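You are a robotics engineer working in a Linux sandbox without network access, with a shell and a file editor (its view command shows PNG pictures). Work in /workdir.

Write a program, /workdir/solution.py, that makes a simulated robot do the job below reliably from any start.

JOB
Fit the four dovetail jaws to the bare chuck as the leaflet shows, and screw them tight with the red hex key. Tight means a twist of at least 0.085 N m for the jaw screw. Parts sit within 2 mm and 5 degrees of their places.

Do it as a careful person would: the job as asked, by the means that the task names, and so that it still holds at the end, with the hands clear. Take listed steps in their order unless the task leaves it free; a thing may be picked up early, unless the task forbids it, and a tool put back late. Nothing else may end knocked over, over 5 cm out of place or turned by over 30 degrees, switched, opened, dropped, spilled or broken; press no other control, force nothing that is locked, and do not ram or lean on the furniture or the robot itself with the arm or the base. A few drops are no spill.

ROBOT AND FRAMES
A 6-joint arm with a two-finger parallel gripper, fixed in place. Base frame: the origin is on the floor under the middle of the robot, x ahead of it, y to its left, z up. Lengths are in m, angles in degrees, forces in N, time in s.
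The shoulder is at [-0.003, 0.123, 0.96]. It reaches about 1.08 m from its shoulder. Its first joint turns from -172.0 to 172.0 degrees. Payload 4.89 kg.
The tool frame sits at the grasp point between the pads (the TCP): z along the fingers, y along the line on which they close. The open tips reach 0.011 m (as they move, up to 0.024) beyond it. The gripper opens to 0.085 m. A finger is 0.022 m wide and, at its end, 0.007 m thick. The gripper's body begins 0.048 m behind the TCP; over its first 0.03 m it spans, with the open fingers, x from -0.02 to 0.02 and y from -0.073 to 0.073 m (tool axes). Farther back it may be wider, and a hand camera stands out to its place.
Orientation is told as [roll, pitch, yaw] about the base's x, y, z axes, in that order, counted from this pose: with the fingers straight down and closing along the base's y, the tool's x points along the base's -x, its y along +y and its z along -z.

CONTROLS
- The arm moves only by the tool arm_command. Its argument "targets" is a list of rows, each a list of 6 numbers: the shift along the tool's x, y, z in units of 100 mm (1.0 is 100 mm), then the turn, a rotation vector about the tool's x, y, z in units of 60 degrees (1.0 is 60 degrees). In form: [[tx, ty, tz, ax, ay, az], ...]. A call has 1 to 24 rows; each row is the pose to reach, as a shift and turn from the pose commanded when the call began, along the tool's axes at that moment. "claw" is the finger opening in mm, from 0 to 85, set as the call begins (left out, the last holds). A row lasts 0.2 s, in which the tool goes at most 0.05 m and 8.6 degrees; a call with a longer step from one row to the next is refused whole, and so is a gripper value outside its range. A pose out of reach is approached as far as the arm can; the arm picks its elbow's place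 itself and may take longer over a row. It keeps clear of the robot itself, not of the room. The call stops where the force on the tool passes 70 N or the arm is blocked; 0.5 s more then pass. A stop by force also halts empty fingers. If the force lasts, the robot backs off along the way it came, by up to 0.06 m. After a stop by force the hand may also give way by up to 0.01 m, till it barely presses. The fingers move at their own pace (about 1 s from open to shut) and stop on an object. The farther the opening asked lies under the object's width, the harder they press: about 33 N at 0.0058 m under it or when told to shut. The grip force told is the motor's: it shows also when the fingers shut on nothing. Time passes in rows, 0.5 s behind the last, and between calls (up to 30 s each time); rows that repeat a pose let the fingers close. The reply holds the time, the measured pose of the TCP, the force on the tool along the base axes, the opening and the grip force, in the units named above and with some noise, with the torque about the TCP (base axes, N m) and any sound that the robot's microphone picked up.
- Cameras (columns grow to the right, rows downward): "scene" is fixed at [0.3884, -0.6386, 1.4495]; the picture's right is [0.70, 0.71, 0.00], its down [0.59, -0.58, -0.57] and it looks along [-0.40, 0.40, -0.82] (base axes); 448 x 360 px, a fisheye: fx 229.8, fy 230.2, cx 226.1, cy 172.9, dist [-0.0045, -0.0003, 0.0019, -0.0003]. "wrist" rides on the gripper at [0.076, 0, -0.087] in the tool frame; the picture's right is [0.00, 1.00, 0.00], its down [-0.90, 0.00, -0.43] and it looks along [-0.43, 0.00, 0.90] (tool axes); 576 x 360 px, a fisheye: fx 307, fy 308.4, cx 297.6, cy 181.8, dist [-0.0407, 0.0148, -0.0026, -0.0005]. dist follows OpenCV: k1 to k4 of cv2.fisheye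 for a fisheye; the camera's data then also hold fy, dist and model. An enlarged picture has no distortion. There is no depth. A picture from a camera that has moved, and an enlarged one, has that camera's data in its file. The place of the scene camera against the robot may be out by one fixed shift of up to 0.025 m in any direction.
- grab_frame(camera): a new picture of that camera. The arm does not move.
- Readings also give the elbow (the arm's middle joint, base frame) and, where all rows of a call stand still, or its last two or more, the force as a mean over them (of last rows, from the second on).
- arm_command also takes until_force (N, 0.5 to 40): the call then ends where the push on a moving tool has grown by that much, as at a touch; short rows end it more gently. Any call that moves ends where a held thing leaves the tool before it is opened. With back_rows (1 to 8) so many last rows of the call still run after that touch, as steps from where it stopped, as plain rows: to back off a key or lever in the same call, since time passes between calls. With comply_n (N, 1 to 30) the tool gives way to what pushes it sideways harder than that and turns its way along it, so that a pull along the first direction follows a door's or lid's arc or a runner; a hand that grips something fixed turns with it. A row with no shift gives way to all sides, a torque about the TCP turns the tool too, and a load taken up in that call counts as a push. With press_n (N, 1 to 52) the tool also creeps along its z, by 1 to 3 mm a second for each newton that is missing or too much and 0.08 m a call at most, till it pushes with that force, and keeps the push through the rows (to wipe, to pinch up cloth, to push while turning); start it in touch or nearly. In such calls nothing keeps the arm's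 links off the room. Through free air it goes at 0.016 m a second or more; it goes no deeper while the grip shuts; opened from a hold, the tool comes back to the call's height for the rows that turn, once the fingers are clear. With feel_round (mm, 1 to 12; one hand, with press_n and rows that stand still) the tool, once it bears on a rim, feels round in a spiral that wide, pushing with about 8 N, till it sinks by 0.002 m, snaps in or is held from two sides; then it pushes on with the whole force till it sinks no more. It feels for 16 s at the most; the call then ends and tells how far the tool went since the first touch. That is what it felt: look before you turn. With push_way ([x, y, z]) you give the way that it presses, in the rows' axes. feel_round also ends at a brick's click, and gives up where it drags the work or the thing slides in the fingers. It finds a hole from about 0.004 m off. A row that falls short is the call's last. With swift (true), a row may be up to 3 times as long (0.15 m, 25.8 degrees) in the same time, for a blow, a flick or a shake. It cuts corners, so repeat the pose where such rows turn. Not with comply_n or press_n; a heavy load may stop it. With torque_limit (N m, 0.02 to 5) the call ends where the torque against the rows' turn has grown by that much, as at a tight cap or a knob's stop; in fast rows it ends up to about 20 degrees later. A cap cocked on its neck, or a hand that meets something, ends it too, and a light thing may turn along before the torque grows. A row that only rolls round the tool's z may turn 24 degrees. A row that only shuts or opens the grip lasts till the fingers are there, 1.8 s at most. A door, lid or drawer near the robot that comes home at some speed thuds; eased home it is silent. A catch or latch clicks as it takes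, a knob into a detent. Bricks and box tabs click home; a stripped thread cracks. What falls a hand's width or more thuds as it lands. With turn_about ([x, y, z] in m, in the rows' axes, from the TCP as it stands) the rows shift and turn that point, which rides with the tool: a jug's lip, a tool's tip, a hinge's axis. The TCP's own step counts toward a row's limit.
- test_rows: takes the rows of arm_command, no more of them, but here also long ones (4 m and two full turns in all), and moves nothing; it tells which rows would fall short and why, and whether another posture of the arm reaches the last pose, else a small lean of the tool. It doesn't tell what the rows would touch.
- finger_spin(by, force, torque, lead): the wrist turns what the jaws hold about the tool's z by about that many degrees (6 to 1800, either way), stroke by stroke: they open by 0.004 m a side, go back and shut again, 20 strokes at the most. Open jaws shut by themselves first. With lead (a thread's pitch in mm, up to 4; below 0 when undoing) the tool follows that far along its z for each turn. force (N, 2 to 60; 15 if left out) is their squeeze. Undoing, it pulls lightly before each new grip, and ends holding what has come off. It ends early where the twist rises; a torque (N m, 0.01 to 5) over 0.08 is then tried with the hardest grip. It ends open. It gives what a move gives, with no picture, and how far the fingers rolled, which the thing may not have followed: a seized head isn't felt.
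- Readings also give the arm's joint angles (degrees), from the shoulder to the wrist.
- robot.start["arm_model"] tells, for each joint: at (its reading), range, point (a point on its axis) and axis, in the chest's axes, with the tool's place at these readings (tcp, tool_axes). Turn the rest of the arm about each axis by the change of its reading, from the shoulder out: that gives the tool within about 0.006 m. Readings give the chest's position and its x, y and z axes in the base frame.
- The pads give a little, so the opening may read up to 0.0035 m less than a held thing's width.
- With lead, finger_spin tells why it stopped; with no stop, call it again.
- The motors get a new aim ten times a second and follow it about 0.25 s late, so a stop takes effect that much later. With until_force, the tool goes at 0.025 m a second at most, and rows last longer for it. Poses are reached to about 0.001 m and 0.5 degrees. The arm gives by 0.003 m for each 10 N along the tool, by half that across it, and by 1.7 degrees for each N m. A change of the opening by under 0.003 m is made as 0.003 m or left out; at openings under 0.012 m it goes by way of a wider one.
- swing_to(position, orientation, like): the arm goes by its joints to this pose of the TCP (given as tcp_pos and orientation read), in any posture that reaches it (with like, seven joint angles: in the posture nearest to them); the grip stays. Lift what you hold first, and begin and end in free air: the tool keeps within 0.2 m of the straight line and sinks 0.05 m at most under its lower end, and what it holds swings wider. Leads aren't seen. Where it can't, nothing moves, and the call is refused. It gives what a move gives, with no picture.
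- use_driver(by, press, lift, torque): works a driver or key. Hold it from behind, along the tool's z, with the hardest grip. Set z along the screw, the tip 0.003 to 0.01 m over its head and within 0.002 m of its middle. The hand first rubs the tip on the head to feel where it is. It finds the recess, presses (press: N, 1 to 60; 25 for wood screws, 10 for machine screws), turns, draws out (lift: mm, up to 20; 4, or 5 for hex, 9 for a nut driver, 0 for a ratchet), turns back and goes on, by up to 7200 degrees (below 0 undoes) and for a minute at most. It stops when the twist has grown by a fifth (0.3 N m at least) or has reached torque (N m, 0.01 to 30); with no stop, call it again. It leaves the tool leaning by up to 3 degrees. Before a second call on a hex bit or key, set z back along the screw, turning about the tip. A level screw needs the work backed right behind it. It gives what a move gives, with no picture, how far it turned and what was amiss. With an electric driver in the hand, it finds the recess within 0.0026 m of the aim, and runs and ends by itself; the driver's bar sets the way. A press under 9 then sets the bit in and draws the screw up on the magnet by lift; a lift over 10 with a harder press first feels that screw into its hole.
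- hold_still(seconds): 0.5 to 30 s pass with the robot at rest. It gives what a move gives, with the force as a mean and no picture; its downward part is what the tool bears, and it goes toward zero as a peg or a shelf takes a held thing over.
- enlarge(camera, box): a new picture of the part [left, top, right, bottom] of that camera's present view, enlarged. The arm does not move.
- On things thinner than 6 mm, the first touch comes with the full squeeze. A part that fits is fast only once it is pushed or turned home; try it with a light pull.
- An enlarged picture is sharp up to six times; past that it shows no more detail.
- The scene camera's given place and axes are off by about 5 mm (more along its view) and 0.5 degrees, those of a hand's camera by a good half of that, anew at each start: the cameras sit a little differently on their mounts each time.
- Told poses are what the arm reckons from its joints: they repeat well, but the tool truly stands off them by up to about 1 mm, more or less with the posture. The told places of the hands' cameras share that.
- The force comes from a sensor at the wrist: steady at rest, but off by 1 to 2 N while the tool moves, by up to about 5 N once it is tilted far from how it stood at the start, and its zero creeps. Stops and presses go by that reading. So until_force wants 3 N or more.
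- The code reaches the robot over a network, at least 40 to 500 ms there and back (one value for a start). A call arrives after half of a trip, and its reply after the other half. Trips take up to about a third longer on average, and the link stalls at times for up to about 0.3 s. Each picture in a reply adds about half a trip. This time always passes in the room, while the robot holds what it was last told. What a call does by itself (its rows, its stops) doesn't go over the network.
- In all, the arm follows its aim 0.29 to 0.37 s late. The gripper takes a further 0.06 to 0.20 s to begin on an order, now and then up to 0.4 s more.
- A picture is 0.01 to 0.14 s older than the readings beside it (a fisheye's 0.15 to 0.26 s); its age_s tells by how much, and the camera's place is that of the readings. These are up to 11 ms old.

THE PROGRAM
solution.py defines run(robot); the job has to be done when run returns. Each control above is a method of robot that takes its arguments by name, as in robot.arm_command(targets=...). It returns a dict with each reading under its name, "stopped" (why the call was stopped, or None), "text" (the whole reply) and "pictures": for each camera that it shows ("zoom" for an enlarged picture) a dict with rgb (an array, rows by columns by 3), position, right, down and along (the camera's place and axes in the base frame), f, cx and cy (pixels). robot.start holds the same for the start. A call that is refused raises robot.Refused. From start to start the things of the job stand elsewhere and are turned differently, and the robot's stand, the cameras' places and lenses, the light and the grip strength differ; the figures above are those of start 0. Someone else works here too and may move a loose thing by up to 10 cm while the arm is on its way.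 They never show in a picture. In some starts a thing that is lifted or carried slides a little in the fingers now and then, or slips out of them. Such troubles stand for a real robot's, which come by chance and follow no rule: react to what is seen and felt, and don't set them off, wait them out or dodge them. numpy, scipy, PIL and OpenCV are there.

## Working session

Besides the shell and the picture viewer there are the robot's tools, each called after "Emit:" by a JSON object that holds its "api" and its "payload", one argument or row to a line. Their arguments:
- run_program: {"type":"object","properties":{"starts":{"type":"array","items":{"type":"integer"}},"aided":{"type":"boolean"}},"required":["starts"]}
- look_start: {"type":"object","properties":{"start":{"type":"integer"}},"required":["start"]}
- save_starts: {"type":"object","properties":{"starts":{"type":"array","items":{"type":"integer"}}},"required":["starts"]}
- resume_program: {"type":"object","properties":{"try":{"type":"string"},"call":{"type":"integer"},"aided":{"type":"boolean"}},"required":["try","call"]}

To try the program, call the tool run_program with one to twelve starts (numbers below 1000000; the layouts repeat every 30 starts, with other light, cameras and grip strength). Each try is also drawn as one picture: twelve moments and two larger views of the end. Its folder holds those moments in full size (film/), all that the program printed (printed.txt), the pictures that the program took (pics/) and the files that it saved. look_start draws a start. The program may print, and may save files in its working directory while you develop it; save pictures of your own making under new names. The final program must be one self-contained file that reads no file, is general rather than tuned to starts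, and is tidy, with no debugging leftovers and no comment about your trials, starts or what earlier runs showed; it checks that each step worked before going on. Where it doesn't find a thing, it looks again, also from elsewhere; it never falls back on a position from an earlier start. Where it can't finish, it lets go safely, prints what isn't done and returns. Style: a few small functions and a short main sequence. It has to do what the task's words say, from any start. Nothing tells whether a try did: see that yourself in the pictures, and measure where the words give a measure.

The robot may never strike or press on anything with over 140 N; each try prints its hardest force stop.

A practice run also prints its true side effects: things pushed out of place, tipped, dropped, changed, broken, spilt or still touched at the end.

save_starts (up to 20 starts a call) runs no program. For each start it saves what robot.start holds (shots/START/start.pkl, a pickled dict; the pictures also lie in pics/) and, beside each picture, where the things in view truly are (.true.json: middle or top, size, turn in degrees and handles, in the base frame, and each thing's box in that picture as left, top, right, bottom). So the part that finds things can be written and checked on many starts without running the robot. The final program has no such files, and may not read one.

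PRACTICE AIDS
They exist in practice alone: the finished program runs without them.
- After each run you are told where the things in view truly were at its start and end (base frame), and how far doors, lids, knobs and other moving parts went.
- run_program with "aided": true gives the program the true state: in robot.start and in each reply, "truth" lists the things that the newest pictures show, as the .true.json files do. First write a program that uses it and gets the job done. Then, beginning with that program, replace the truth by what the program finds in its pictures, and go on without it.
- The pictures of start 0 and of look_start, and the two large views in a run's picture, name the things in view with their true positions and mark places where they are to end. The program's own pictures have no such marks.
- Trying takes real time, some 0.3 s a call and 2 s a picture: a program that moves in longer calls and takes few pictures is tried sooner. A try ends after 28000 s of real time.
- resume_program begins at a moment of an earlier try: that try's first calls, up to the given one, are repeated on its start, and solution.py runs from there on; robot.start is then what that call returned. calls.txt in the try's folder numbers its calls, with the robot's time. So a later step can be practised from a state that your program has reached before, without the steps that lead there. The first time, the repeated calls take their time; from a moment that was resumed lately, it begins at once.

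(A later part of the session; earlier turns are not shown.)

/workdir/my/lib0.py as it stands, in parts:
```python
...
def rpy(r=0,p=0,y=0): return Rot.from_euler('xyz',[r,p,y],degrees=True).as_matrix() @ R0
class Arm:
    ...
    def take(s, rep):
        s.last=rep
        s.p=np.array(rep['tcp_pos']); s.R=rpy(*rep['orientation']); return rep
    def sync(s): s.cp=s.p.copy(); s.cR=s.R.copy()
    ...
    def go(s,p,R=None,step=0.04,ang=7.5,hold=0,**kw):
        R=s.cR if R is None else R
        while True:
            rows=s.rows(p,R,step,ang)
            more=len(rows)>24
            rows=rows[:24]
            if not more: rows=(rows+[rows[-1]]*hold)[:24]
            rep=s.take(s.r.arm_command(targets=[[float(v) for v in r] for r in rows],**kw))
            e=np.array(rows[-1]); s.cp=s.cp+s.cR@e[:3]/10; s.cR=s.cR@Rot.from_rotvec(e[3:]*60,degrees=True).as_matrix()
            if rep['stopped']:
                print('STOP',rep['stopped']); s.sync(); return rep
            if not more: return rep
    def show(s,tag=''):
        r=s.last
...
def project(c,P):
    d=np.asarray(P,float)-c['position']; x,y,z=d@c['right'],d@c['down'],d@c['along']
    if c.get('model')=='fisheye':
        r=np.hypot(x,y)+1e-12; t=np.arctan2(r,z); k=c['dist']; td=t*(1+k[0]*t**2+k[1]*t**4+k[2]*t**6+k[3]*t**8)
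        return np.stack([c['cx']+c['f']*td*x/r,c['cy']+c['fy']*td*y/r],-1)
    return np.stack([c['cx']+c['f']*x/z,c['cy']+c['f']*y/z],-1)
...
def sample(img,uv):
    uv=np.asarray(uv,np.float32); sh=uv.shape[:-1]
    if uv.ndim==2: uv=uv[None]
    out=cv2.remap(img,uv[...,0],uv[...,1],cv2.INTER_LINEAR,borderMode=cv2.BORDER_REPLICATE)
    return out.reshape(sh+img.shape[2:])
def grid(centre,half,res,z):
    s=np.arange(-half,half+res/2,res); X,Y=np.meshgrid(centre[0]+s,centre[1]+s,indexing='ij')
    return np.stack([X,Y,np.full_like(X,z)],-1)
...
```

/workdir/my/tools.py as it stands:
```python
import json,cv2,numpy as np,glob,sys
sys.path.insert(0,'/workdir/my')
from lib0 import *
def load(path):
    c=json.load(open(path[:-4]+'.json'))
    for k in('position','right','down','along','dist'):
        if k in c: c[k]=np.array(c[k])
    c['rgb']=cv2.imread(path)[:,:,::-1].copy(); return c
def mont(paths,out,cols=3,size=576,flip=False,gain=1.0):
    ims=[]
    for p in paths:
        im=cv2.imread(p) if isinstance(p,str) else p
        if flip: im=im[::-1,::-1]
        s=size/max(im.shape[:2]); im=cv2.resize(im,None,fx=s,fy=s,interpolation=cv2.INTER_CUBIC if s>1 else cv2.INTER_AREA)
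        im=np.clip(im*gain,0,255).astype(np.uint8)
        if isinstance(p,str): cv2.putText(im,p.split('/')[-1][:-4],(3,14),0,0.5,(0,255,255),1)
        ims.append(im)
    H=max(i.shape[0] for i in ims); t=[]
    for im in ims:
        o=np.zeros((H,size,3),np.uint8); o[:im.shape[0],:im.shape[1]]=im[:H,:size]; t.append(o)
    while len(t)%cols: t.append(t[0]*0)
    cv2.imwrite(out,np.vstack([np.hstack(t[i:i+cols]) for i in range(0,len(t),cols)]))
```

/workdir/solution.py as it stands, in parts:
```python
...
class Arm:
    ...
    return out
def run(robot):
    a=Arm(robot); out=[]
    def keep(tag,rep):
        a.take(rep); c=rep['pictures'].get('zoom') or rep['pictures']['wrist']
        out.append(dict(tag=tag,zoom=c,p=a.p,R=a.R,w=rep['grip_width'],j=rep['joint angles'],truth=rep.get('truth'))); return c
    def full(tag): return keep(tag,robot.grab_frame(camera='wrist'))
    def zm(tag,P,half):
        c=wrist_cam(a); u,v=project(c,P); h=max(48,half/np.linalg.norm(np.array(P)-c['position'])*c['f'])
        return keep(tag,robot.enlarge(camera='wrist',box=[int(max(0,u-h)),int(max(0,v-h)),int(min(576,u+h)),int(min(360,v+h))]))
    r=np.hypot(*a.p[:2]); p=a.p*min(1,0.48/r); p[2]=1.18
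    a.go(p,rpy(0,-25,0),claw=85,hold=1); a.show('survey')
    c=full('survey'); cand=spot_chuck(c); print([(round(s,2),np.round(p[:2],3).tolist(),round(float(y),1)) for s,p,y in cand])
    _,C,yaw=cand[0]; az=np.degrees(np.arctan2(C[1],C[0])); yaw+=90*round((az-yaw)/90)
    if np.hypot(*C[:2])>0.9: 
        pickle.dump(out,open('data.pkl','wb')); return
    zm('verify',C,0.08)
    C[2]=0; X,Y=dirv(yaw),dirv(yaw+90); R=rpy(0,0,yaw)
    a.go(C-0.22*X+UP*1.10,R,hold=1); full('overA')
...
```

Emit:
{"api": "run_program", "payload": {
  "starts": [1,2,3,5,7,9,10,13,15,16,17,19],
  "aided": true
}}

```text
start 1: the program crashed; ended at 2 s after 2 calls; force stops 0; side effects: none; picture: runs/009_start1/film.png
truly, at the start (base frame, m): dovetail jaw middle [0.715, 0.232, 0.753], turned 86.0 degrees; dovetail jaw middle [0.511, 0.32, 0.753], turned -45.0 degrees; dovetail jaw middle [0.538, 0.214, 0.753], turned -28.0 degrees; dovetail jaw middle [0.814, 0.185, 0.753], turned 30.0 degrees; jaw screw middle [0.606, -0.068, 0.774], turned -174.0 degrees
truly, at the end (base frame, m): dovetail jaw middle [0.715, 0.232, 0.753], turned 86.0 degrees; dovetail jaw middle [0.511, 0.32, 0.753], turned -45.0 degrees; dovetail jaw middle [0.538, 0.214, 0.753], turned -28.0 degrees; dovetail jaw middle [0.814, 0.185, 0.753], turned 30.0 degrees
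survey t 1.9 p [0.4021, 0.2314, 1.1801] o [0.1, -25.1, -0.1] err [ 0.4 -0.3  0.1] F [0.2, -1.0, -0.4] T [0.13, -0.01, 0.09] w 0.0851 g 0.1 j [20.2, -24.9, 0.0, 112.9, 111.8, 98.3, 18.5]
Traceback (most recent call last):
  File "solution.py", line 101, in run
    c=full('survey'); cand=spot_chuck(c); print([(round(s,2),np.round(p[:2],3).tolist(),round(float(y),1)) for s,p,y in cand])
  File "solution.py", line 95, in full
    def full(tag): return keep(tag,robot.grab_frame(camera='wrist'))
                          ~~~~^^^^^^^^^^^^^^^^^^^^^^^^^^^^^^^^^^^^^^
  File "solution.py", line 93, in keep
    a.take(rep); c=rep['pictures'].get('zoom') or rep['pictures']['wrist']
    ~~~~~~^^^^^
  File "solution.py", line 10, in take
    s.p=np.array(rep['tcp_pos']); s.R=rpy(*rep['orientation']); return rep
                 ~~~^^^^^^^^^^^
KeyError: 'tcp_pos'

start 2: the program crashed; ended at 2 s after 2 calls; force stops 0; side effects: none; picture: runs/009_start2/film.png
truly, at the start (base frame, m): dovetail jaw middle [0.666, 0.163, 0.753], turned -158.0 degrees; dovetail jaw middle [0.652, 0.065, 0.753], turned 178.0 degrees; dovetail jaw middle [0.902, 0.047, 0.753], turned 119.0 degrees; dovetail jaw middle [0.768, 0.211, 0.753], turned -140.0 degrees; jaw screw middle [0.605, -0.095, 0.774], turned 175.0 degrees; jaw screw middle [0.651, -0.099, 0.774], turned 175.0 degrees; jaw screw middle [0.697, -0.103, 0.774], turned 175.0 degrees; jaw screw middle [0.743, -0.107, 0.774], turned 175.0 degrees
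truly, at the end (base frame, m): dovetail jaw middle [0.666, 0.163, 0.753], turned -158.0 degrees; dovetail jaw middle [0.652, 0.065, 0.753], turned 178.0 degrees; dovetail jaw middle [0.902, 0.047, 0.753], turned 119.0 degrees; dovetail jaw middle [0.768, 0.211, 0.753], turned -140.0 degrees; jaw screw middle [0.605, -0.095, 0.774], turned 175.0 degrees; jaw screw middle [0.651, -0.099, 0.774], turned 175.0 degrees; jaw screw middle [0.697, -0.103, 0.774], turned 175.0 degrees; jaw screw middle [0.743, -0.107, 0.774], turned 175.0 degrees
survey t 1.4 p [0.2981, 0.2477, 1.1392] o [0.2, -17.8, 0.0] err [ -0.9   0.4 -40.8] F [-1.0, -0.5, -0.4] T [0.08, -0.2, 0.05] w 0.0853 g 0.0 j [29.5, -31.7, 0.0, 118.6, 102.6, 98.5, 28.3]
Traceback (most recent call last):
  File "solution.py", line 101, in run
    c=full('survey'); cand=spot_chuck(c); print([(round(s,2),np.round(p[:2],3).tolist(),round(float(y),1)) for s,p,y in cand])
  File "solution.py", line 95, in full
    def full(tag): return keep(tag,robot.grab_frame(camera='wrist'))
                          ~~~~^^^^^^^^^^^^^^^^^^^^^^^^^^^^^^^^^^^^^^
  File "solution.py", line 93, in keep
    a.take(rep); c=rep['pictures'].get('zoom') or rep['pictures']['wrist']
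    ~~~~~~^^^^^
  File "solution.py", line 10, in take
    s.p=np.array(rep['tcp_pos']); s.R=rpy(*rep['orientation']); return rep
                 ~~~^^^^^^^^^^^
KeyError: 'tcp_pos'

start 3: the program crashed; ended at 2 s after 2 calls; force stops 0; side effects: none; picture: runs/009_start3/film.png
truly, at the start (base frame, m): dovetail jaw middle [0.685, -0.046, 0.753], turned 101.0 degrees; dovetail jaw middle [0.658, 0.232, 0.753], turned -116.0 degrees; dovetail jaw middle [0.992, 0.078, 0.753], turned 14.0 degrees; dovetail jaw middle [0.815, 0.234, 0.753], turned -141.0 degrees; purpleheart ring box middle [0.67, -0.285, 0.76], turned -90.0 degrees; miniature volcano bowl middle [0.67, -0.2, 0.751], turned -70.0 degrees; cherry egg cup middle [0.755, -0.2, 0.76], turned -90.0 degrees; walnut napkin ring middle [0.755, -0.285, 0.756], turned -90.0 degrees; postal carton left bottom flap middle [0.695, -0.42, 0.748], turned to 0.0 degrees (shut 90.0, open 0.0); postal carton front bottom flap middle [0.691, -0.45, 0.742], turned to 0.0 degrees (shut 90.0, open 0.0); address label middle [0.9, -0.25, 0.815], turned -90.0 degrees; postal carton left wall middle [0.78, -0.42, 0.748], turned to 2.0 degrees (shut 90.0, open 0.0)
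truly, at the end (base frame, m): dovetail jaw middle [0.685, -0.046, 0.753], turned 101.0 degrees; dovetail jaw middle [0.658, 0.232, 0.753], turned -116.0 degrees; dovetail jaw middle [0.992, 0.078, 0.753], turned 14.0 degrees; dovetail jaw middle [0.815, 0.234, 0.753], turned -141.0 degrees
truly, parts that move: postal carton left bottom flap turns from 90 (shut) to 0 (open) degrees: 0 at the start, 0 to 0 on the way, 0 at the end; postal carton front bottom flap turns from 90 (shut) to 0 (open) degrees: 0 at the start, 0 to 0 on the way, 0 at the end; postal carton left wall turns from 90 (shut) to 0 (open) degrees: 2 at the start, 2 to 2 on the way, 2 at the end
survey t 1.9 p [0.4411, -0.1902, 1.1796] o [0.0, -25.1, 0.0] err [ 0.5  0.2 -0.4] F [0.6, -0.6, 0.4] T [0.04, 0.12, 0.06] w 0.0851 g 0.1 j [-57.8, -24.9, 0.0, 110.6, 99.8, 69.0, -55.1]
Traceback (most recent call last):
  File "solution.py", line 101, in run
    c=full('survey'); cand=spot_chuck(c); print([(round(s,2),np.round(p[:2],3).tolist(),round(float(y),1)) for s,p,y in cand])
  File "solution.py", line 95, in full
    def full(tag): return keep(tag,robot.grab_frame(camera='wrist'))
                          ~~~~^^^^^^^^^^^^^^^^^^^^^^^^^^^^^^^^^^^^^^
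  File "solution.py", line 93, in keep
    a.take(rep); c=rep['pictures'].get('zoom') or rep['pictures']['wrist']
    ~~~~~~^^^^^
  File "solution.py", line 10, in take
    s.p=np.array(rep['tcp_pos']); s.R=rpy(*rep['orientation']); return rep
                 ~~~^^^^^^^^^^^
KeyError: 'tcp_pos'

start 5: the program crashed; ended at 2 s after 2 calls; force stops 0; side effects: none; picture: runs/009_start5/film.png
truly, at the start (base frame, m): dovetail jaw middle [0.779, 0.361, 0.753], turned -119.0 degrees; dovetail jaw middle [0.587, 0.317, 0.753], turned 15.0 degrees; dovetail jaw middle [0.626, 0.086, 0.753], turned -131.0 degrees; dovetail jaw middle [0.87, 0.363, 0.753], turned -2.0 degrees; miniature volcano bowl middle [0.62, -0.05, 0.751], turned -70.0 degrees; screw rack middle [0.801, 0.029, 0.758], turned -95.0 degrees; cherry egg cup middle [0.705, -0.05, 0.76], turned -90.0 degrees
truly, at the end (base frame, m): dovetail jaw middle [0.779, 0.361, 0.753], turned -119.0 degrees; dovetail jaw middle [0.587, 0.317, 0.753], turned 15.0 degrees; dovetail jaw middle [0.626, 0.086, 0.753], turned -131.0 degrees; dovetail jaw middle [0.87, 0.363, 0.753], turned -2.0 degrees
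survey t 2.0 p [0.4407, 0.1891, 1.18] o [0.0, -25.2, 0.2] err [-0.6  0.2  0. ] F [-2.2, -0.5, 1.7] T [0.07, -0.2, 0.0] w 0.0852 g 0.0 j [10.7, -24.3, 0.0, 112.9, 113.5, 94.5, 9.6]
Traceback (most recent call last):
  File "solution.py", line 101, in run
    c=full('survey'); cand=spot_chuck(c); print([(round(s,2),np.round(p[:2],3).tolist(),round(float(y),1)) for s,p,y in cand])
  File "solution.py", line 95, in full
    def full(tag): return keep(tag,robot.grab_frame(camera='wrist'))
                          ~~~~^^^^^^^^^^^^^^^^^^^^^^^^^^^^^^^^^^^^^^
  File "solution.py", line 93, in keep
    a.take(rep); c=rep['pictures'].get('zoom') or rep['pictures']['wrist']
    ~~~~~~^^^^^
  File "solution.py", line 10, in take
    s.p=np.array(rep['tcp_pos']); s.R=rpy(*rep['orientation']); return rep
                 ~~~^^^^^^^^^^^
KeyError: 'tcp_pos'

start 7: the program crashed; ended at 2 s after 2 calls; force stops 0; side effects: none; picture: runs/009_start7/film.png
truly, at the start (base frame, m): dovetail jaw middle [0.436, 0.554, 0.753], turned -94.0 degrees; dovetail jaw middle [0.592, 0.773, 0.753], turned 15.0 degrees; dovetail jaw middle [0.31, 0.602, 0.753], turned 57.0 degrees; dovetail jaw middle [0.48, 0.904, 0.753], turned -124.0 degrees; miniature volcano bowl middle [0.58, 0.368, 0.751], turned -25.0 degrees
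truly, at the end (base frame, m): dovetail jaw middle [0.436, 0.554, 0.753], turned -94.0 degrees; dovetail jaw middle [0.592, 0.773, 0.753], turned 15.0 degrees; dovetail jaw middle [0.31, 0.602, 0.753], turned 57.0 degrees; dovetail jaw middle [0.48, 0.904, 0.753], turned -124.0 degrees
survey t 1.4 p [0.3012, 0.3207, 1.1175] o [0.0, -11.8, 0.0] err [ -0.4   0.  -62.5] F [0.1, 0.5, -0.7] T [-0.05, 0.01, -0.06] w 0.0851 g 0.1 j [38.1, -19.4, 0.0, 112.7, 102.7, 97.3, 37.6]
Traceback (most recent call last):
  File "solution.py", line 101, in run
    c=full('survey'); cand=spot_chuck(c); print([(round(s,2),np.round(p[:2],3).tolist(),round(float(y),1)) for s,p,y in cand])
  File "solution.py", line 95, in full
    def full(tag): return keep(tag,robot.grab_frame(camera='wrist'))
                          ~~~~^^^^^^^^^^^^^^^^^^^^^^^^^^^^^^^^^^^^^^
  File "solution.py", line 93, in keep
    a.take(rep); c=rep['pictures'].get('zoom') or rep['pictures']['wrist']
    ~~~~~~^^^^^
  File "solution.py", line 10, in take
    s.p=np.array(rep['tcp_pos']); s.R=rpy(*rep['orientation']); return rep
                 ~~~^^^^^^^^^^^
KeyError: 'tcp_pos'

start 9: the program crashed; ended at 2 s after 2 calls; force stops 0; side effects: none; picture: runs/009_start9/film.png
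truly, at the start (base frame, m): dovetail jaw middle [0.547, 0.18, 0.753], turned -125.0 degrees; dovetail jaw middle [0.569, 0.321, 0.753], turned -157.0 degrees; dovetail jaw middle [0.636, 0.229, 0.753], turned 143.0 degrees; dovetail jaw middle [0.787, 0.396, 0.753], turned -162.0 degrees; red hex key middle [0.815, 0.072, 0.797], turned -71.0 degrees; screw rack middle [0.721, 0.039, 0.758], turned -71.0 degrees; cherry egg cup middle [0.655, -0.1, 0.76], turned -90.0 degrees; miniature volcano bowl middle [0.57, -0.1, 0.751], turned -70.0 degrees; address label middle [0.8, -0.15, 0.815], turned -90.0 degrees; purpleheart ring box middle [0.57, -0.185, 0.76], turned -90.0 degrees; walnut napkin ring middle [0.655, -0.185, 0.756], turned -90.0 degrees
truly, at the end (base frame, m): dovetail jaw middle [0.547, 0.18, 0.753], turned -125.0 degrees; dovetail jaw middle [0.569, 0.321, 0.753], turned -157.0 degrees; dovetail jaw middle [0.636, 0.229, 0.753], turned 143.0 degrees; dovetail jaw middle [0.787, 0.396, 0.753], turned -162.0 degrees
survey t 1.7 p [0.4771, 0.0487, 1.18] o [-0.2, -25.1, 0.1] err [-0.4  0.1  0. ] F [0.4, -0.1, -1.0] T [-0.02, 0.0, -0.02] w 0.0853 g 0.0 j [-16.0, -27.1, 0.0, 114.2, 111.4, 83.4, -14.6]
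Traceback (most recent call last):
  File "solution.py", line 101, in run
    c=full('survey'); cand=spot_chuck(c); print([(round(s,2),np.round(p[:2],3).tolist(),round(float(y),1)) for s,p,y in cand])
  File "solution.py", line 95, in full
    def full(tag): return keep(tag,robot.grab_frame(camera='wrist'))
                          ~~~~^^^^^^^^^^^^^^^^^^^^^^^^^^^^^^^^^^^^^^
  File "solution.py", line 93, in keep
    a.take(rep); c=rep['pictures'].get('zoom') or rep['pictures']['wrist']
    ~~~~~~^^^^^
  File "solution.py", line 10, in take
    s.p=np.array(rep['tcp_pos']); s.R=rpy(*rep['orientation']); return rep
                 ~~~^^^^^^^^^^^
KeyError: 'tcp_pos'

start 10: the program crashed; ended at 3 s after 2 calls; force stops 0; side effects: none; picture: runs/009_start10/film.png
truly, at the start (base frame, m): dovetail jaw middle [0.914, 0.015, 0.753], turned -49.0 degrees; dovetail jaw middle [0.617, -0.068, 0.753], turned -47.0 degrees; dovetail jaw middle [0.651, 0.123, 0.753], turned -52.0 degrees; dovetail jaw middle [0.897, 0.106, 0.753], turned -115.0 degrees; jaw screw middle [0.742, -0.157, 0.774], turned -155.0 degrees; jaw screw middle [0.867, -0.099, 0.774], turned -155.0 degrees; miniature volcano bowl middle [0.62, -0.25, 0.751], turned -70.0 degrees; cherry egg cup middle [0.705, -0.25, 0.76], turned -90.0 degrees; purpleheart ring box middle [0.62, -0.335, 0.76], turned -90.0 degrees; walnut napkin ring middle [0.705, -0.335, 0.756], turned -90.0 degrees; address label middle [0.85, -0.3, 0.815], turned -90.0 degrees; screw rack middle [0.826, -0.118, 0.758], turned -65.0 degrees; red hex key middle [0.916, -0.076, 0.797], turned -65.0 degrees; label feeder middle [0.876, -0.3, 0.777], turned -90.0 degrees; postal carton left bottom flap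 middle [0.645, -0.47, 0.748], turned to 0.0 degrees (shut 90.0, open 0.0); postal carton left wall middle [0.73, -0.47, 0.748], turned to 2.0 degrees (shut 90.0, open 0.0)
truly, at the end (base frame, m): dovetail jaw middle [0.914, 0.015, 0.753], turned -49.0 degrees; dovetail jaw middle [0.617, -0.068, 0.753], turned -47.0 degrees; dovetail jaw middle [0.651, 0.123, 0.753], turned -52.0 degrees; dovetail jaw middle [0.897, 0.106, 0.753], turned -115.0 degrees; jaw screw middle [0.867, -0.099, 0.774], turned -155.0 degrees; miniature volcano bowl middle [0.62, -0.25, 0.751], turned -70.0 degrees
truly, parts that move: postal carton left bottom flap turns from 90 (shut) to 0 (open) degrees: 0 at the start, 0 to 0 on the way, 0 at the end; postal carton left wall turns from 90 (shut) to 0 (open) degrees: 2 at the start, 2 to 2 on the way, 2 at the end
STOP stopped in row 7: the arm was blocked (upper arm on something outside); the commanded pose is now the measured one
survey t 2.9 p [0.475, -0.1623, 1.1624] o [0.0, -22.4, -0.1] err [0. 0. 0.] F [0.3, 0.5, 0.7] T [-0.07, 0.09, -0.01] w 0.0852 g 0.0 j [-48.4, -21.1, 0.0, 110.6, 104.9, 73.5, -46.0]
Traceback (most recent call last):
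  File "solution.py", line 101, in run
    c=full('survey'); cand=spot_chuck(c); print([(round(s,2),np.round(p[:2],3).tolist(),round(float(y),1)) for s,p,y in cand])
  File "solution.py", line 95, in full
    def full(tag): return keep(tag,robot.grab_frame(camera='wrist'))
                          ~~~~^^^^^^^^^^^^^^^^^^^^^^^^^^^^^^^^^^^^^^
  File "solution.py", line 93, in keep
    a.take(rep); c=rep['pictures'].get('zoom') or rep['pictures']['wrist']
    ~~~~~~^^^^^
  File "solution.py", line 10, in take
    s.p=np.array(rep['tcp_pos']); s.R=rpy(*rep['orientation']); return rep
                 ~~~^^^^^^^^^^^
KeyError: 'tcp_pos'

start 13: the program crashed; ended at 2 s after 2 calls; force stops 0; side effects: none; picture: runs/009_start13/film.png
truly, at the start (base frame, m): dovetail jaw middle [0.7, 0.309, 0.753], turned -158.0 degrees; dovetail jaw middle [0.606, 0.389, 0.753], turned -128.0 degrees; dovetail jaw middle [0.881, 0.266, 0.753], turned 162.0 degrees; dovetail jaw middle [0.607, 0.167, 0.753], turned 16.0 degrees
truly, at the end (base frame, m): dovetail jaw middle [0.7, 0.309, 0.753], turned -158.0 degrees; dovetail jaw middle [0.606, 0.389, 0.753], turned -128.0 degrees; dovetail jaw middle [0.881, 0.266, 0.753], turned 162.0 degrees; dovetail jaw middle [0.607, 0.167, 0.753], turned 16.0 degrees
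survey t 1.5 p [0.2777, 0.3695, 1.1546] o [0.0, -19.5, 0.2] err [ -0.4   0.3 -25.4] F [-0.3, 0.0, -0.5] T [-0.01, -0.04, 0.01] w 0.0851 g 0.1 j [49.8, -16.3, 0.0, 107.4, 104.1, 104.8, 47.9]
Traceback (most recent call last):
  File "solution.py", line 101, in run
    c=full('survey'); cand=spot_chuck(c); print([(round(s,2),np.round(p[:2],3).tolist(),round(float(y),1)) for s,p,y in cand])
  File "solution.py", line 95, in full
    def full(tag): return keep(tag,robot.grab_frame(camera='wrist'))
                          ~~~~^^^^^^^^^^^^^^^^^^^^^^^^^^^^^^^^^^^^^^
  File "solution.py", line 93, in keep
    a.take(rep); c=rep['pictures'].get('zoom') or rep['pictures']['wrist']
    ~~~~~~^^^^^
  File "solution.py", line 10, in take
    s.p=np.array(rep['tcp_pos']); s.R=rpy(*rep['orientation']); return rep
                 ~~~^^^^^^^^^^^
KeyError: 'tcp_pos'

start 15: the program crashed; ended at 2 s after 2 calls; force stops 0; side effects: none; picture: runs/009_start15/film.png
truly, at the start (base frame, m): dovetail jaw middle [0.574, 0.302, 0.753], turned 71.0 degrees; dovetail jaw middle [0.763, 0.253, 0.753], turned 81.0 degrees; dovetail jaw middle [0.752, -0.009, 0.753], turned 174.0 degrees; dovetail jaw middle [0.522, -0.017, 0.753], turned 55.0 degrees; jaw screw middle [0.556, -0.121, 0.774], turned -176.0 degrees; miniature volcano bowl middle [0.47, -0.2, 0.751], turned -70.0 degrees; cherry egg cup middle [0.555, -0.2, 0.76], turned -90.0 degrees; screw rack middle [0.648, -0.115, 0.758], turned -86.0 degrees; purpleheart ring box middle [0.47, -0.285, 0.76], turned -90.0 degrees; red hex key middle [0.748, -0.109, 0.797], turned -86.0 degrees; walnut napkin ring middle [0.555, -0.285, 0.756], turned -90.0 degrees; address label middle [0.7, -0.25, 0.815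], turned -90.0 degrees; label feeder middle [0.726, -0.25, 0.777], turned -90.0 degrees
truly, at the end (base frame, m): dovetail jaw middle [0.574, 0.302, 0.753], turned 71.0 degrees; dovetail jaw middle [0.763, 0.253, 0.753], turned 81.0 degrees; dovetail jaw middle [0.752, -0.009, 0.753], turned 174.0 degrees; dovetail jaw middle [0.522, -0.017, 0.753], turned 55.0 degrees
survey t 1.7 p [0.4313, -0.0404, 1.1804] o [0.1, -25.0, 0.0] err [ 0.  -0.5  0.4] F [0.0, 0.4, -0.2] T [-0.07, -0.02, -0.04] w 0.0853 g 0.0 j [-37.9, -35.1, 0.0, 116.7, 101.7, 74.9, -35.2]
Traceback (most recent call last):
  File "solution.py", line 101, in run
    c=full('survey'); cand=spot_chuck(c); print([(round(s,2),np.round(p[:2],3).tolist(),round(float(y),1)) for s,p,y in cand])
  File "solution.py", line 95, in full
    def full(tag): return keep(tag,robot.grab_frame(camera='wrist'))
                          ~~~~^^^^^^^^^^^^^^^^^^^^^^^^^^^^^^^^^^^^^^
  File "solution.py", line 93, in keep
    a.take(rep); c=rep['pictures'].get('zoom') or rep['pictures']['wrist']
    ~~~~~~^^^^^
  File "solution.py", line 10, in take
    s.p=np.array(rep['tcp_pos']); s.R=rpy(*rep['orientation']); return rep
                 ~~~^^^^^^^^^^^
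KeyError: 'tcp_pos'

start 16: the program crashed; ended at 3 s after 2 calls; force stops 0; side effects: none; picture: runs/009_start16/film.png
truly, at the start (base frame, m): dovetail jaw middle [0.391, 0.391, 0.753], turned 98.0 degrees; dovetail jaw middle [0.414, 0.477, 0.753], turned -135.0 degrees; dovetail jaw middle [0.321, 0.566, 0.753], turned -80.0 degrees; dovetail jaw middle [0.39, 0.696, 0.753], turned 65.0 degrees; jaw screw middle [0.506, 0.323, 0.774], turned -140.0 degrees; jaw screw middle [0.541, 0.353, 0.774], turned -140.0 degrees; jaw screw middle [0.576, 0.382, 0.774], turned -140.0 degrees; jaw screw middle [0.612, 0.412, 0.774], turned -140.0 degrees; postal carton left bottom flap middle [0.753, 0.089, 0.748], turned to 0.0 degrees (shut 90.0, open 0.0); purpleheart ring box middle [0.64, 0.166, 0.76], turned -45.0 degrees; postal carton front bottom flap middle [0.772, 0.064, 0.742], turned to 0.0 degrees (shut 90.0, open 0.0); walnut napkin ring middle [0.7, 0.226, 0.756], turned -45.0 degrees; postal carton left wall middle [0.813, 0.149, 0.748], turned to 2.0 degrees (shut 90.0, open 0.0); miniature volcano bowl middle [0.58, 0.226, 0.751], turned -25.0 degrees; postal carton back bottom flap middle [0.878, -0.042, 0.751], turned to 0.0 degrees (shut 90.0, open 0.0); cherry egg cup middle [0.64, 0.286, 0.76], turned -45.0 degrees
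truly, at the end (base frame, m): dovetail jaw middle [0.391, 0.391, 0.753], turned 98.0 degrees; dovetail jaw middle [0.414, 0.477, 0.753], turned -135.0 degrees; dovetail jaw middle [0.321, 0.566, 0.753], turned -80.0 degrees; dovetail jaw middle [0.39, 0.696, 0.753], turned 65.0 degrees; jaw screw middle [0.506, 0.323, 0.774], turned -140.0 degrees; jaw screw middle [0.541, 0.353, 0.774], turned -140.0 degrees; jaw screw middle [0.576, 0.382, 0.774], turned -140.0 degrees
truly, parts that move: postal carton left bottom flap turns from 90 (shut) to 0 (open) degrees: 0 at the start, 0 to 0 on the way, 0 at the end; postal carton front bottom flap turns from 90 (shut) to 0 (open) degrees: 0 at the start, 0 to 0 on the way, 0 at the end; postal carton left wall turns from 90 (shut) to 0 (open) degrees: 2 at the start, 2 to 2 on the way, 2 at the end; postal carton back bottom flap turns from 90 (shut) to 0 (open) degrees: 0 at the start, 0 to 0 on the way, 0 at the end
survey t 2.1 p [0.48, -0.0004, 1.1796] o [0.0, -25.2, 0.0] err [ 0.   0.3 -0.4] F [1.9, 1.5, -0.9] T [-0.18, 0.22, -0.16] w 0.0852 g 0.0 j [-25.1, -27.5, 0.0, 114.2, 109.8, 79.6, -23.0]
Traceback (most recent call last):
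  File "solution.py", line 101, in run
    c=full('survey'); cand=spot_chuck(c); print([(round(s,2),np.round(p[:2],3).tolist(),round(float(y),1)) for s,p,y in cand])
  File "solution.py", line 95, in full
    def full(tag): return keep(tag,robot.grab_frame(camera='wrist'))
                          ~~~~^^^^^^^^^^^^^^^^^^^^^^^^^^^^^^^^^^^^^^
  File "solution.py", line 93, in keep
    a.take(rep); c=rep['pictures'].get('zoom') or rep['pictures']['wrist']
    ~~~~~~^^^^^
  File "solution.py", line 10, in take
    s.p=np.array(rep['tcp_pos']); s.R=rpy(*rep['orientation']); return rep
                 ~~~^^^^^^^^^^^
KeyError: 'tcp_pos'

start 17: the program crashed; ended at 3 s after 2 calls; force stops 0; side effects: none; picture: runs/009_start17/film.png
truly, at the start (base frame, m): dovetail jaw middle [0.804, 0.27, 0.753], turned -50.0 degrees; dovetail jaw middle [0.906, 0.218, 0.753], turned 51.0 degrees; dovetail jaw middle [0.604, 0.156, 0.753], turned -47.0 degrees; dovetail jaw middle [0.931, 0.088, 0.753], turned 53.0 degrees; miniature volcano bowl middle [0.62, -0.15, 0.751], turned -70.0 degrees; screw rack middle [0.821, -0.027, 0.758], turned -96.0 degrees; cherry egg cup middle [0.705, -0.15, 0.76], turned -90.0 degrees
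truly, at the end (base frame, m): dovetail jaw middle [0.804, 0.27, 0.753], turned -50.0 degrees; dovetail jaw middle [0.906, 0.218, 0.753], turned 51.0 degrees; dovetail jaw middle [0.604, 0.156, 0.753], turned -47.0 degrees; dovetail jaw middle [0.931, 0.088, 0.753], turned 53.0 degrees
survey t 2.1 p [0.4651, 0.1166, 1.1805] o [-0.1, -24.8, 0.2] err [-0.5 -0.3  0.5] F [-0.2, -0.1, -0.1] T [0.0, 0.02, -0.03] w 0.0851 g 0.1 j [-3.3, -26.0, 0.0, 113.6, 112.4, 88.6, -3.1]
Traceback (most recent call last):
  File "solution.py", line 101, in run
    c=full('survey'); cand=spot_chuck(c); print([(round(s,2),np.round(p[:2],3).tolist(),round(float(y),1)) for s,p,y in cand])
  File "solution.py", line 95, in full
    def full(tag): return keep(tag,robot.grab_frame(camera='wrist'))
                          ~~~~^^^^^^^^^^^^^^^^^^^^^^^^^^^^^^^^^^^^^^
  File "solution.py", line 93, in keep
    a.take(rep); c=rep['pictures'].get('zoom') or rep['pictures']['wrist']
    ~~~~~~^^^^^
  File "solution.py", line 10, in take
    s.p=np.array(rep['tcp_pos']); s.R=rpy(*rep['orientation']); return rep
                 ~~~^^^^^^^^^^^
KeyError: 'tcp_pos'

start 19: the program crashed; ended at 2 s after 2 calls; force stops 0; side effects: none; picture: runs/009_start19/film.png
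truly, at the start (base frame, m): dovetail jaw middle [0.541, 0.127, 0.753], turned 75.0 degrees; dovetail jaw middle [0.735, 0.215, 0.753], turned -67.0 degrees; dovetail jaw middle [0.522, 0.233, 0.753], turned -140.0 degrees; dovetail jaw middle [0.539, 0.319, 0.753], turned 89.0 degrees; jaw screw middle [0.567, -0.041, 0.774], turned 167.0 degrees; jaw screw middle [0.612, -0.051, 0.774], turned 167.0 degrees; red hex key middle [0.754, -0.083, 0.797], turned -103.0 degrees; screw rack middle [0.656, -0.061, 0.758], turned -103.0 degrees; cherry egg cup middle [0.605, -0.2, 0.76], turned -90.0 degrees; miniature volcano bowl middle [0.52, -0.2, 0.751], turned -70.0 degrees; address label middle [0.75, -0.25, 0.815], turned -90.0 degrees; purpleheart ring box middle [0.52, -0.285, 0.76], turned -90.0 degrees; walnut napkin ring middle [0.605, -0.285, 0.756], turned -90.0 degrees; label feeder middle [0.776, -0.25, 0.777], turned -90.0 degrees
truly, at the end (base frame, m): dovetail jaw middle [0.541, 0.127, 0.753], turned 75.0 degrees; dovetail jaw middle [0.735, 0.215, 0.753], turned -67.0 degrees; dovetail jaw middle [0.522, 0.233, 0.753], turned -140.0 degrees; dovetail jaw middle [0.539, 0.319, 0.753], turned 89.0 degrees; red hex key middle [0.754, -0.083, 0.797], turned -103.0 degrees
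survey t 1.7 p [0.4798, -0.0092, 1.1804] o [-0.2, -25.0, 0.0] err [-0.1  0.9  0.4] F [0.4, 1.4, -1.0] T [-0.14, -0.01, -0.09] w 0.0853 g 0.1 j [-26.5, -27.4, 0.0, 113.9, 109.2, 79.3, -24.3]
Traceback (most recent call last):
  File "solution.py", line 101, in run
    c=full('survey'); cand=spot_chuck(c); print([(round(s,2),np.round(p[:2],3).tolist(),round(float(y),1)) for s,p,y in cand])
  File "solution.py", line 95, in full
    def full(tag): return keep(tag,robot.grab_frame(camera='wrist'))
                          ~~~~^^^^^^^^^^^^^^^^^^^^^^^^^^^^^^^^^^^^^^
  File "solution.py", line 93, in keep
    a.take(rep); c=rep['pictures'].get('zoom') or rep['pictures']['wrist']
    ~~~~~~^^^^^
  File "solution.py", line 10, in take
    s.p=np.array(rep['tcp_pos']); s.R=rpy(*rep['orientation']); return rep
                 ~~~^^^^^^^^^^^
KeyError: 'tcp_pos'
```

```bash
cd /workdir && python3 -c "
import pickle,numpy as np
for s in range(20):
    d=pickle.load(open(f'shots/{s}/start.pkl','rb')); c=d['pictures']['scene']; print(s,c['position'],c['along'],d['elbow'])
"; cat runs/009_start2/calls.txt; ls runs/009_start10/film; python3 -c "
import sys; sys.path.insert(0,'my')
from tools import *
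f=sorted(glob.glob('runs/009_start10/film/*.png'))
mont([f[0],f[-1],'shots/3/pics/000_scene.png'],'my/v.png',cols=3,size=500)"
```

```text
0 [ 0.3884 -0.6386  1.4495] [-0.404   0.399  -0.8232] [0.0561, 0.006, 1.3851]
1 [ 0.4117 -0.4748  1.4796] [0.4114 0.8819 0.2304] [-0.0212, -0.0149, 1.3769]
2 [ 0.3903 -0.4732  1.3121] [-0.3377  0.9407 -0.0314] [-0.098, -0.06, 1.3498]
3 [ 0.0561 -0.6248  1.461 ] [ 0.2135  0.882  -0.42  ] [0.1062, -0.0292, 1.382]
4 [ 0.4216 -0.4982  1.4544] [ 0.7551  0.0629 -0.6526] [0.14, 0.005, 1.3769]
5 [ 0.2158 -0.6222  1.468 ] [-0.1489  0.9732 -0.1751] [0.1089, 0.017, 1.3821]
6 [ 0.3914 -0.6245  1.3226] [-0.3002  0.893   0.3354] [0.101, 0.037, 1.3819]
7 [ 0.3793 -0.6303  1.3129] [-0.7225  0.6914 -0.0031] [-0.033, -0.0529, 1.3709]
8 [ 0.2433 -0.4969  1.4569] [ 0.8164  0.1088 -0.5671] [0.0521, 0.0068, 1.385]
9 [ 0.3924 -0.6249  1.3242] [-0.2662  0.8798  0.3937] [0.1002, 0.0021, 1.383]
10 [ 0.4072 -0.4735  1.3206] [0.2526 0.9297 0.2681] [0.136, -0.0409, 1.376]
11 [ 0.4011 -0.4719  1.4777] [0.0363 0.9859 0.1632] [0.0641, 0.0069, 1.3849]
12 [ 0.0624 -0.5019  1.4473] [ 0.4333 -0.069  -0.8986] [0.06, 0.009, 1.3849]
13 [ 0.0777 -0.6482  1.466 ] [ 0.9674  0.0625 -0.2454] [-0.002, -0.0449, 1.3781]
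14 [ 0.4045 -0.6394  1.4468] [ 0.1559  0.3705 -0.9157] [-0.022, 0.1002, 1.365]
15 [ 0.0661 -0.6267  1.4688] [ 0.5616  0.8139 -0.1489] [-0.0569, 0.0681, 1.3631]
16 [ 0.382  -0.6278  1.3124] [-0.6284  0.7775 -0.0229] [0.1331, -0.01, 1.3791]
17 [ 0.3982 -0.4725  1.3206] [-0.0643  0.9621  0.2651] [0.069, 0.0071, 1.3849]
18 [ 0.3981 -0.4739  1.3244] [-0.0662  0.915   0.3981] [0.0021, -0.0172, 1.381]
19 [ 0.4055 -0.4754  1.4595] [ 0.1898  0.8617 -0.4705] [0.0599, 0.0069, 1.3852]
1 1.4 s arm_command
2 1.5 s grab_frame
00_0s.png
01_0s.png
02_0s.png
03_0s.png
04_0s.png
05_0s.png
06_3s.png
07_3s.png
08_3s.png
09_3s.png
10_3s.png
11_3s.png
```

View /workdir/my/v.png

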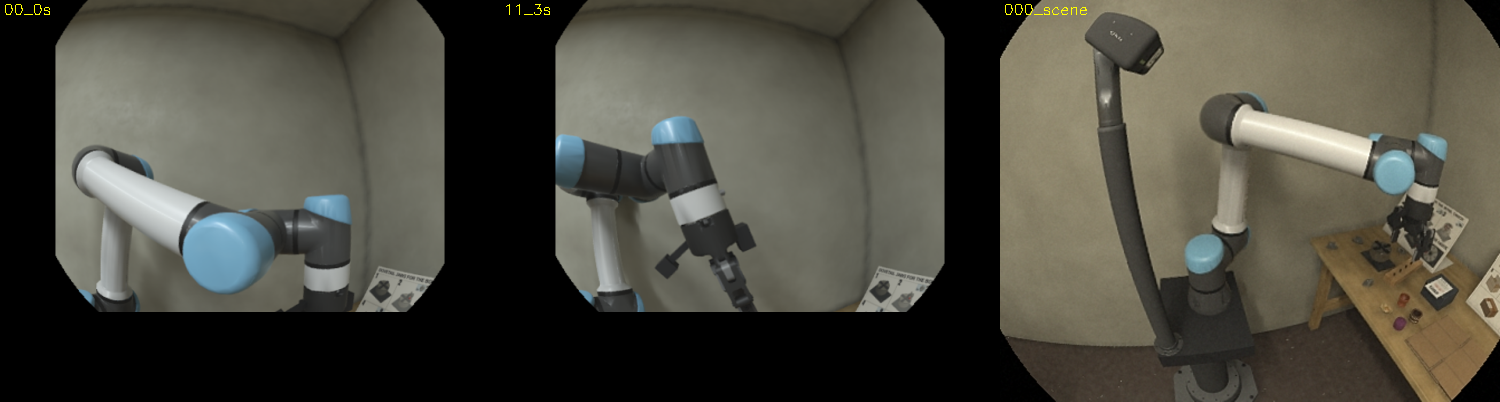

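```bash
cd /workdir && python3 - <<'EOF'
s=open('my/lib0.py').read()
s=s.replace("        s.last=rep\n","        if 'tcp_pos' not in rep: return rep\n        s.last=rep\n")
s=s.replace("            if not more: return rep\n","            if np.linalg.norm(s.p-s.cp)>0.003:\n                print('SHORT',rep['text'].split(chr(10))[8:]); s.sync(); return rep\n            if not more: return rep\n")
s+='''
def spot_chuck(c,centre=None,half=0.9,res=0.003,n_best=3):
    P=grid(c['position'] if centre is None else centre,half,res,0.816); uv=project(c,P); H,W=c['rgb'].shape[:2]
    g=sample(c['rgb'].mean(2).astype(np.float32),uv); g=np.log(g+10)
    inside=((uv[...,0]>0)&(uv[...,0]<W-1)&(uv[...,1]>0)&(uv[...,1]<H-1)).astype(np.float32)
    k=int(0.048/res); s=np.arange(-k,k+1)*res; X,Y=np.meshgrid(s,s,indexing='ij'); r=np.hypot(X,Y); disc=(r<0.046).astype(np.float32); n=disc.sum()
    f=lambda im,k: cv2.filter2D(im,-1,k.astype(np.float32))
    sd=np.sqrt(np.maximum(f(g*g,disc)-f(g,disc)**2/n,0)+n*0.06**2); S=[]; yaws=np.arange(0,90,6)
    for y in np.radians(yaws):
        u,v=np.abs(X*np.cos(y)+Y*np.sin(y)),np.abs(Y*np.cos(y)-X*np.sin(y))
        t=np.clip((np.minimum(u,v)-0.0098)/res+.5,0,1); t=disc*(t-(t*disc).sum()/n); S.append(f(g,t/np.linalg.norm(t))/sd)
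    S=np.array(S); score=S.max(0)*(f(inside,disc)>n-1); out=[]
    for _ in range(n_best):
        i,j=np.unravel_index(score.argmax(),score.shape); out.append((float(score[i,j]),P[i,j].copy(),float(yaws[S[:,i,j].argmax()])))
        score[np.linalg.norm(P-P[i,j],axis=-1)<0.04]=0
    return out
'''
open('my/lib0.py','w').write(s)
t=open('solution.py').read(); t=t[t.index('def run(robot)'):]
i=t.index("    r=np.hypot(*a.p[:2])"); j=t.index("    C[2]=0;")
t=t[:i]+'''    p=a.p.copy(); p[2]=1.15; C=None
    for y in (0,35,-35,70):
        a.go(p,rpy(0,0,y),claw=85,hold=1)
        c=full('survey'); cand=spot_chuck(c); print(y,[(round(s,2),np.round(p[:2],3).tolist(),round(float(y),1)) for s,p,y in cand])
        s,Q,yaw=cand[0]
        if s>0.72:
            s,Q,yaw=spot_chuck(zm('verify',Q,0.08),Q,0.07,0.0015)[0]; print('verify',round(s,2),Q.round(3),yaw)
            if s>0.7: C=Q; break
    if C is None:
        pickle.dump(out,open('data.pkl','wb')); return
    az=np.degrees(np.arctan2(C[1],C[0])); yaw+=90*round((az-yaw)/90)
'''+t[j:]
open('my/collect.py','w').write(t); open('solution.py','w').write(s+t)
EOF
python3 -c "
import sys; sys.path.insert(0,'my')
from tools import *
for s in range(20):
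    d=pickle.load(open(f'shots/{s}/start.pkl','rb'))
    print(s,[(round(a,2),np.round(p[:2],3).tolist(),round(float(y),1)) for a,p,y in spot_chuck(d['pictures']['wrist'],n_best=2)])
"
```

```text
0 [(0.81, [0.781, 0.172], 0.0), (0.51, [0.601, 0.103], 84.0)]
1 [(0.53, [0.873, -0.255], 48.0), (0.52, [0.567, 0.015], 0.0)]
2 [(0.5, [0.58, 0.319], 0.0), (0.48, [0.508, 0.319], 0.0)]
3 [(0.74, [0.835, 0.077], 0.0), (0.63, [0.97, -0.316], 72.0)]
4 [(0.83, [0.78, 0.074], 0.0), (0.59, [0.627, -0.01], 12.0)]
5 [(0.77, [0.777, 0.226], 0.0), (0.56, [0.714, 0.256], 42.0)]
6 [(0.61, [0.779, 0.228], 0.0), (0.51, [0.803, 0.474], 0.0)]
7 [(0.76, [0.501, 0.666], 42.0), (0.48, [0.432, 0.651], 72.0)]
8 [(0.8, [0.783, 0.127], 0.0), (0.62, [0.744, 0.007], 0.0)]
9 [(0.81, [0.728, 0.172], 0.0), (0.57, [0.944, 0.052], 6.0)]
10 [(0.64, [0.777, 0.025], 0.0), (0.62, [0.924, -0.248], 84.0)]
11 [(0.78, [0.778, 0.074], 0.0), (0.59, [1.012, -0.004], 84.0)]
12 [(0.78, [0.678, 0.121], 0.0), (0.54, [0.936, -0.101], 6.0)]
13 [(0.8, [0.722, 0.177], 0.0), (0.64, [0.41, 0.219], 0.0)]
14 [(0.82, [0.627, 0.114], 0.0), (0.62, [0.759, -0.264], 72.0)]
15 [(0.73, [0.629, 0.075], 0.0), (0.61, [0.659, -0.066], 0.0)]
16 [(0.6, [0.792, 0.437], 48.0), (0.53, [0.861, 0.368], 48.0)]
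17 [(0.81, [0.777, 0.125], 0.0), (0.62, [0.822, 0.026], 84.0)]
18 [(0.79, [0.683, 0.218], 0.0), (0.52, [0.494, -0.055], 12.0)]
19 [(0.81, [0.677, 0.073], 0.0), (0.57, [0.881, -0.107], 84.0)]
```

Emit:
{"api": "run_program", "payload": {
  "starts": [1],
  "aided": true
}}

```text
start 1: the program crashed; ended at 2 s after 2 calls; force stops 0; side effects: none; picture: runs/010_start1/film.png
truly, at the start (base frame, m): dovetail jaw middle [0.715, 0.232, 0.753], turned 86.0 degrees; dovetail jaw middle [0.511, 0.32, 0.753], turned -45.0 degrees; dovetail jaw middle [0.538, 0.214, 0.753], turned -28.0 degrees; dovetail jaw middle [0.814, 0.185, 0.753], turned 30.0 degrees; jaw screw middle [0.606, -0.068, 0.774], turned -174.0 degrees
truly, at the end (base frame, m): dovetail jaw middle [0.715, 0.232, 0.753], turned 86.0 degrees; dovetail jaw middle [0.511, 0.32, 0.753], turned -45.0 degrees; dovetail jaw middle [0.538, 0.214, 0.753], turned -28.0 degrees; dovetail jaw middle [0.814, 0.185, 0.753], turned 30.0 degrees
Traceback (most recent call last):
  File "solution.py", line 121, in run
    c=full('survey'); cand=spot_chuck(c); print(y,[(round(s,2),np.round(p[:2],3).tolist(),round(float(y),1)) for s,p,y in cand])
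  File "solution.py", line 114, in full
    def full(tag): return keep(tag,robot.grab_frame(camera='wrist'))
                          ~~~~^^^^^^^^^^^^^^^^^^^^^^^^^^^^^^^^^^^^^^
  File "solution.py", line 113, in keep
    out.append(dict(tag=tag,zoom=c,p=a.p,R=a.R,w=rep['grip_width'],j=rep['joint angles'],truth=rep.get('truth'))); return c
                                                 ~~~^^^^^^^^^^^^^^
KeyError: 'grip_width'
```

```bash
cd /workdir && sed -i "s/w=rep\['grip_width'\],j=rep\['joint angles'\]/w=a.last['grip_width'],j=a.last['joint angles']/" my/collect.py && cat my/lib0.py my/collect.py > solution.py
```

```text
(no output)
```

Emit:
{"api": "run_program", "payload": {
  "starts": [1],
  "aided": true
}}

```text
start 1: the program ran to its end; ended at 37 s after 29 calls; force stops 0; side effects: none; picture: runs/011_start1/film.png
truly, at the start (base frame, m): dovetail jaw middle [0.715, 0.232, 0.753], turned 86.0 degrees; dovetail jaw middle [0.511, 0.32, 0.753], turned -45.0 degrees; dovetail jaw middle [0.538, 0.214, 0.753], turned -28.0 degrees; dovetail jaw middle [0.814, 0.185, 0.753], turned 30.0 degrees; jaw screw middle [0.606, -0.068, 0.774], turned -174.0 degrees
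truly, at the end (base frame, m): dovetail jaw middle [0.715, 0.232, 0.753], turned 86.0 degrees; dovetail jaw middle [0.511, 0.32, 0.753], turned -45.0 degrees; dovetail jaw middle [0.538, 0.214, 0.753], turned -28.0 degrees; dovetail jaw middle [0.814, 0.185, 0.753], turned 30.0 degrees; jaw screw middle [0.606, -0.068, 0.774], turned -174.0 degrees; jaw screw middle [0.652, -0.062, 0.774], turned -174.0 degrees; jaw screw middle [0.697, -0.057, 0.774], turned -174.0 degrees; jaw screw middle [0.743, -0.052, 0.774], turned -174.0 degrees; red hex key middle [0.797, -0.046, 0.797], turned -84.0 degrees; screw rack middle [0.697, -0.057, 0.758], turned -84.0 degrees; cherry egg cup middle [0.605, -0.2, 0.76], turned -90.0 degrees; address label middle [0.75, -0.25, 0.815], turned -90.0 degrees; miniature volcano bowl middle [0.52, -0.2, 0.751], turned -70.0 degrees; label feeder middle [0.776, -0.25, 0.777], turned -90.0 degrees; walnut napkin ring middle [0.605, -0.285, 0.756], turned -90.0 degrees; purpleheart ring box middle [0.52, -0.285, 0.76], turned -90.0 degrees
0 [(0.66, [0.674, 0.075], 0.0), (0.52, [0.5, -0.204], 12.0), (0.52, [0.584, 0.003], 0.0)]
35 [(0.82, [0.676, 0.073], 0.0), (0.55, [0.838, 0.166], 0.0), (0.53, [0.679, 0.007], 6.0)]
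verify 0.81 [0.678 0.074 0.816] 0.0
overB t 8.8 p [0.6786, 0.0739, 1.1] o [0.0, 0.3, 0.1] err [0.5 0.1 0. ] F [-0.3, -0.4, 0.1] T [0.06, -0.05, 0.03] w 0.0851 g 0.1 j [-5.6, 16.2, 0.0, 77.6, 93.5, 90.0, -5.7]
```

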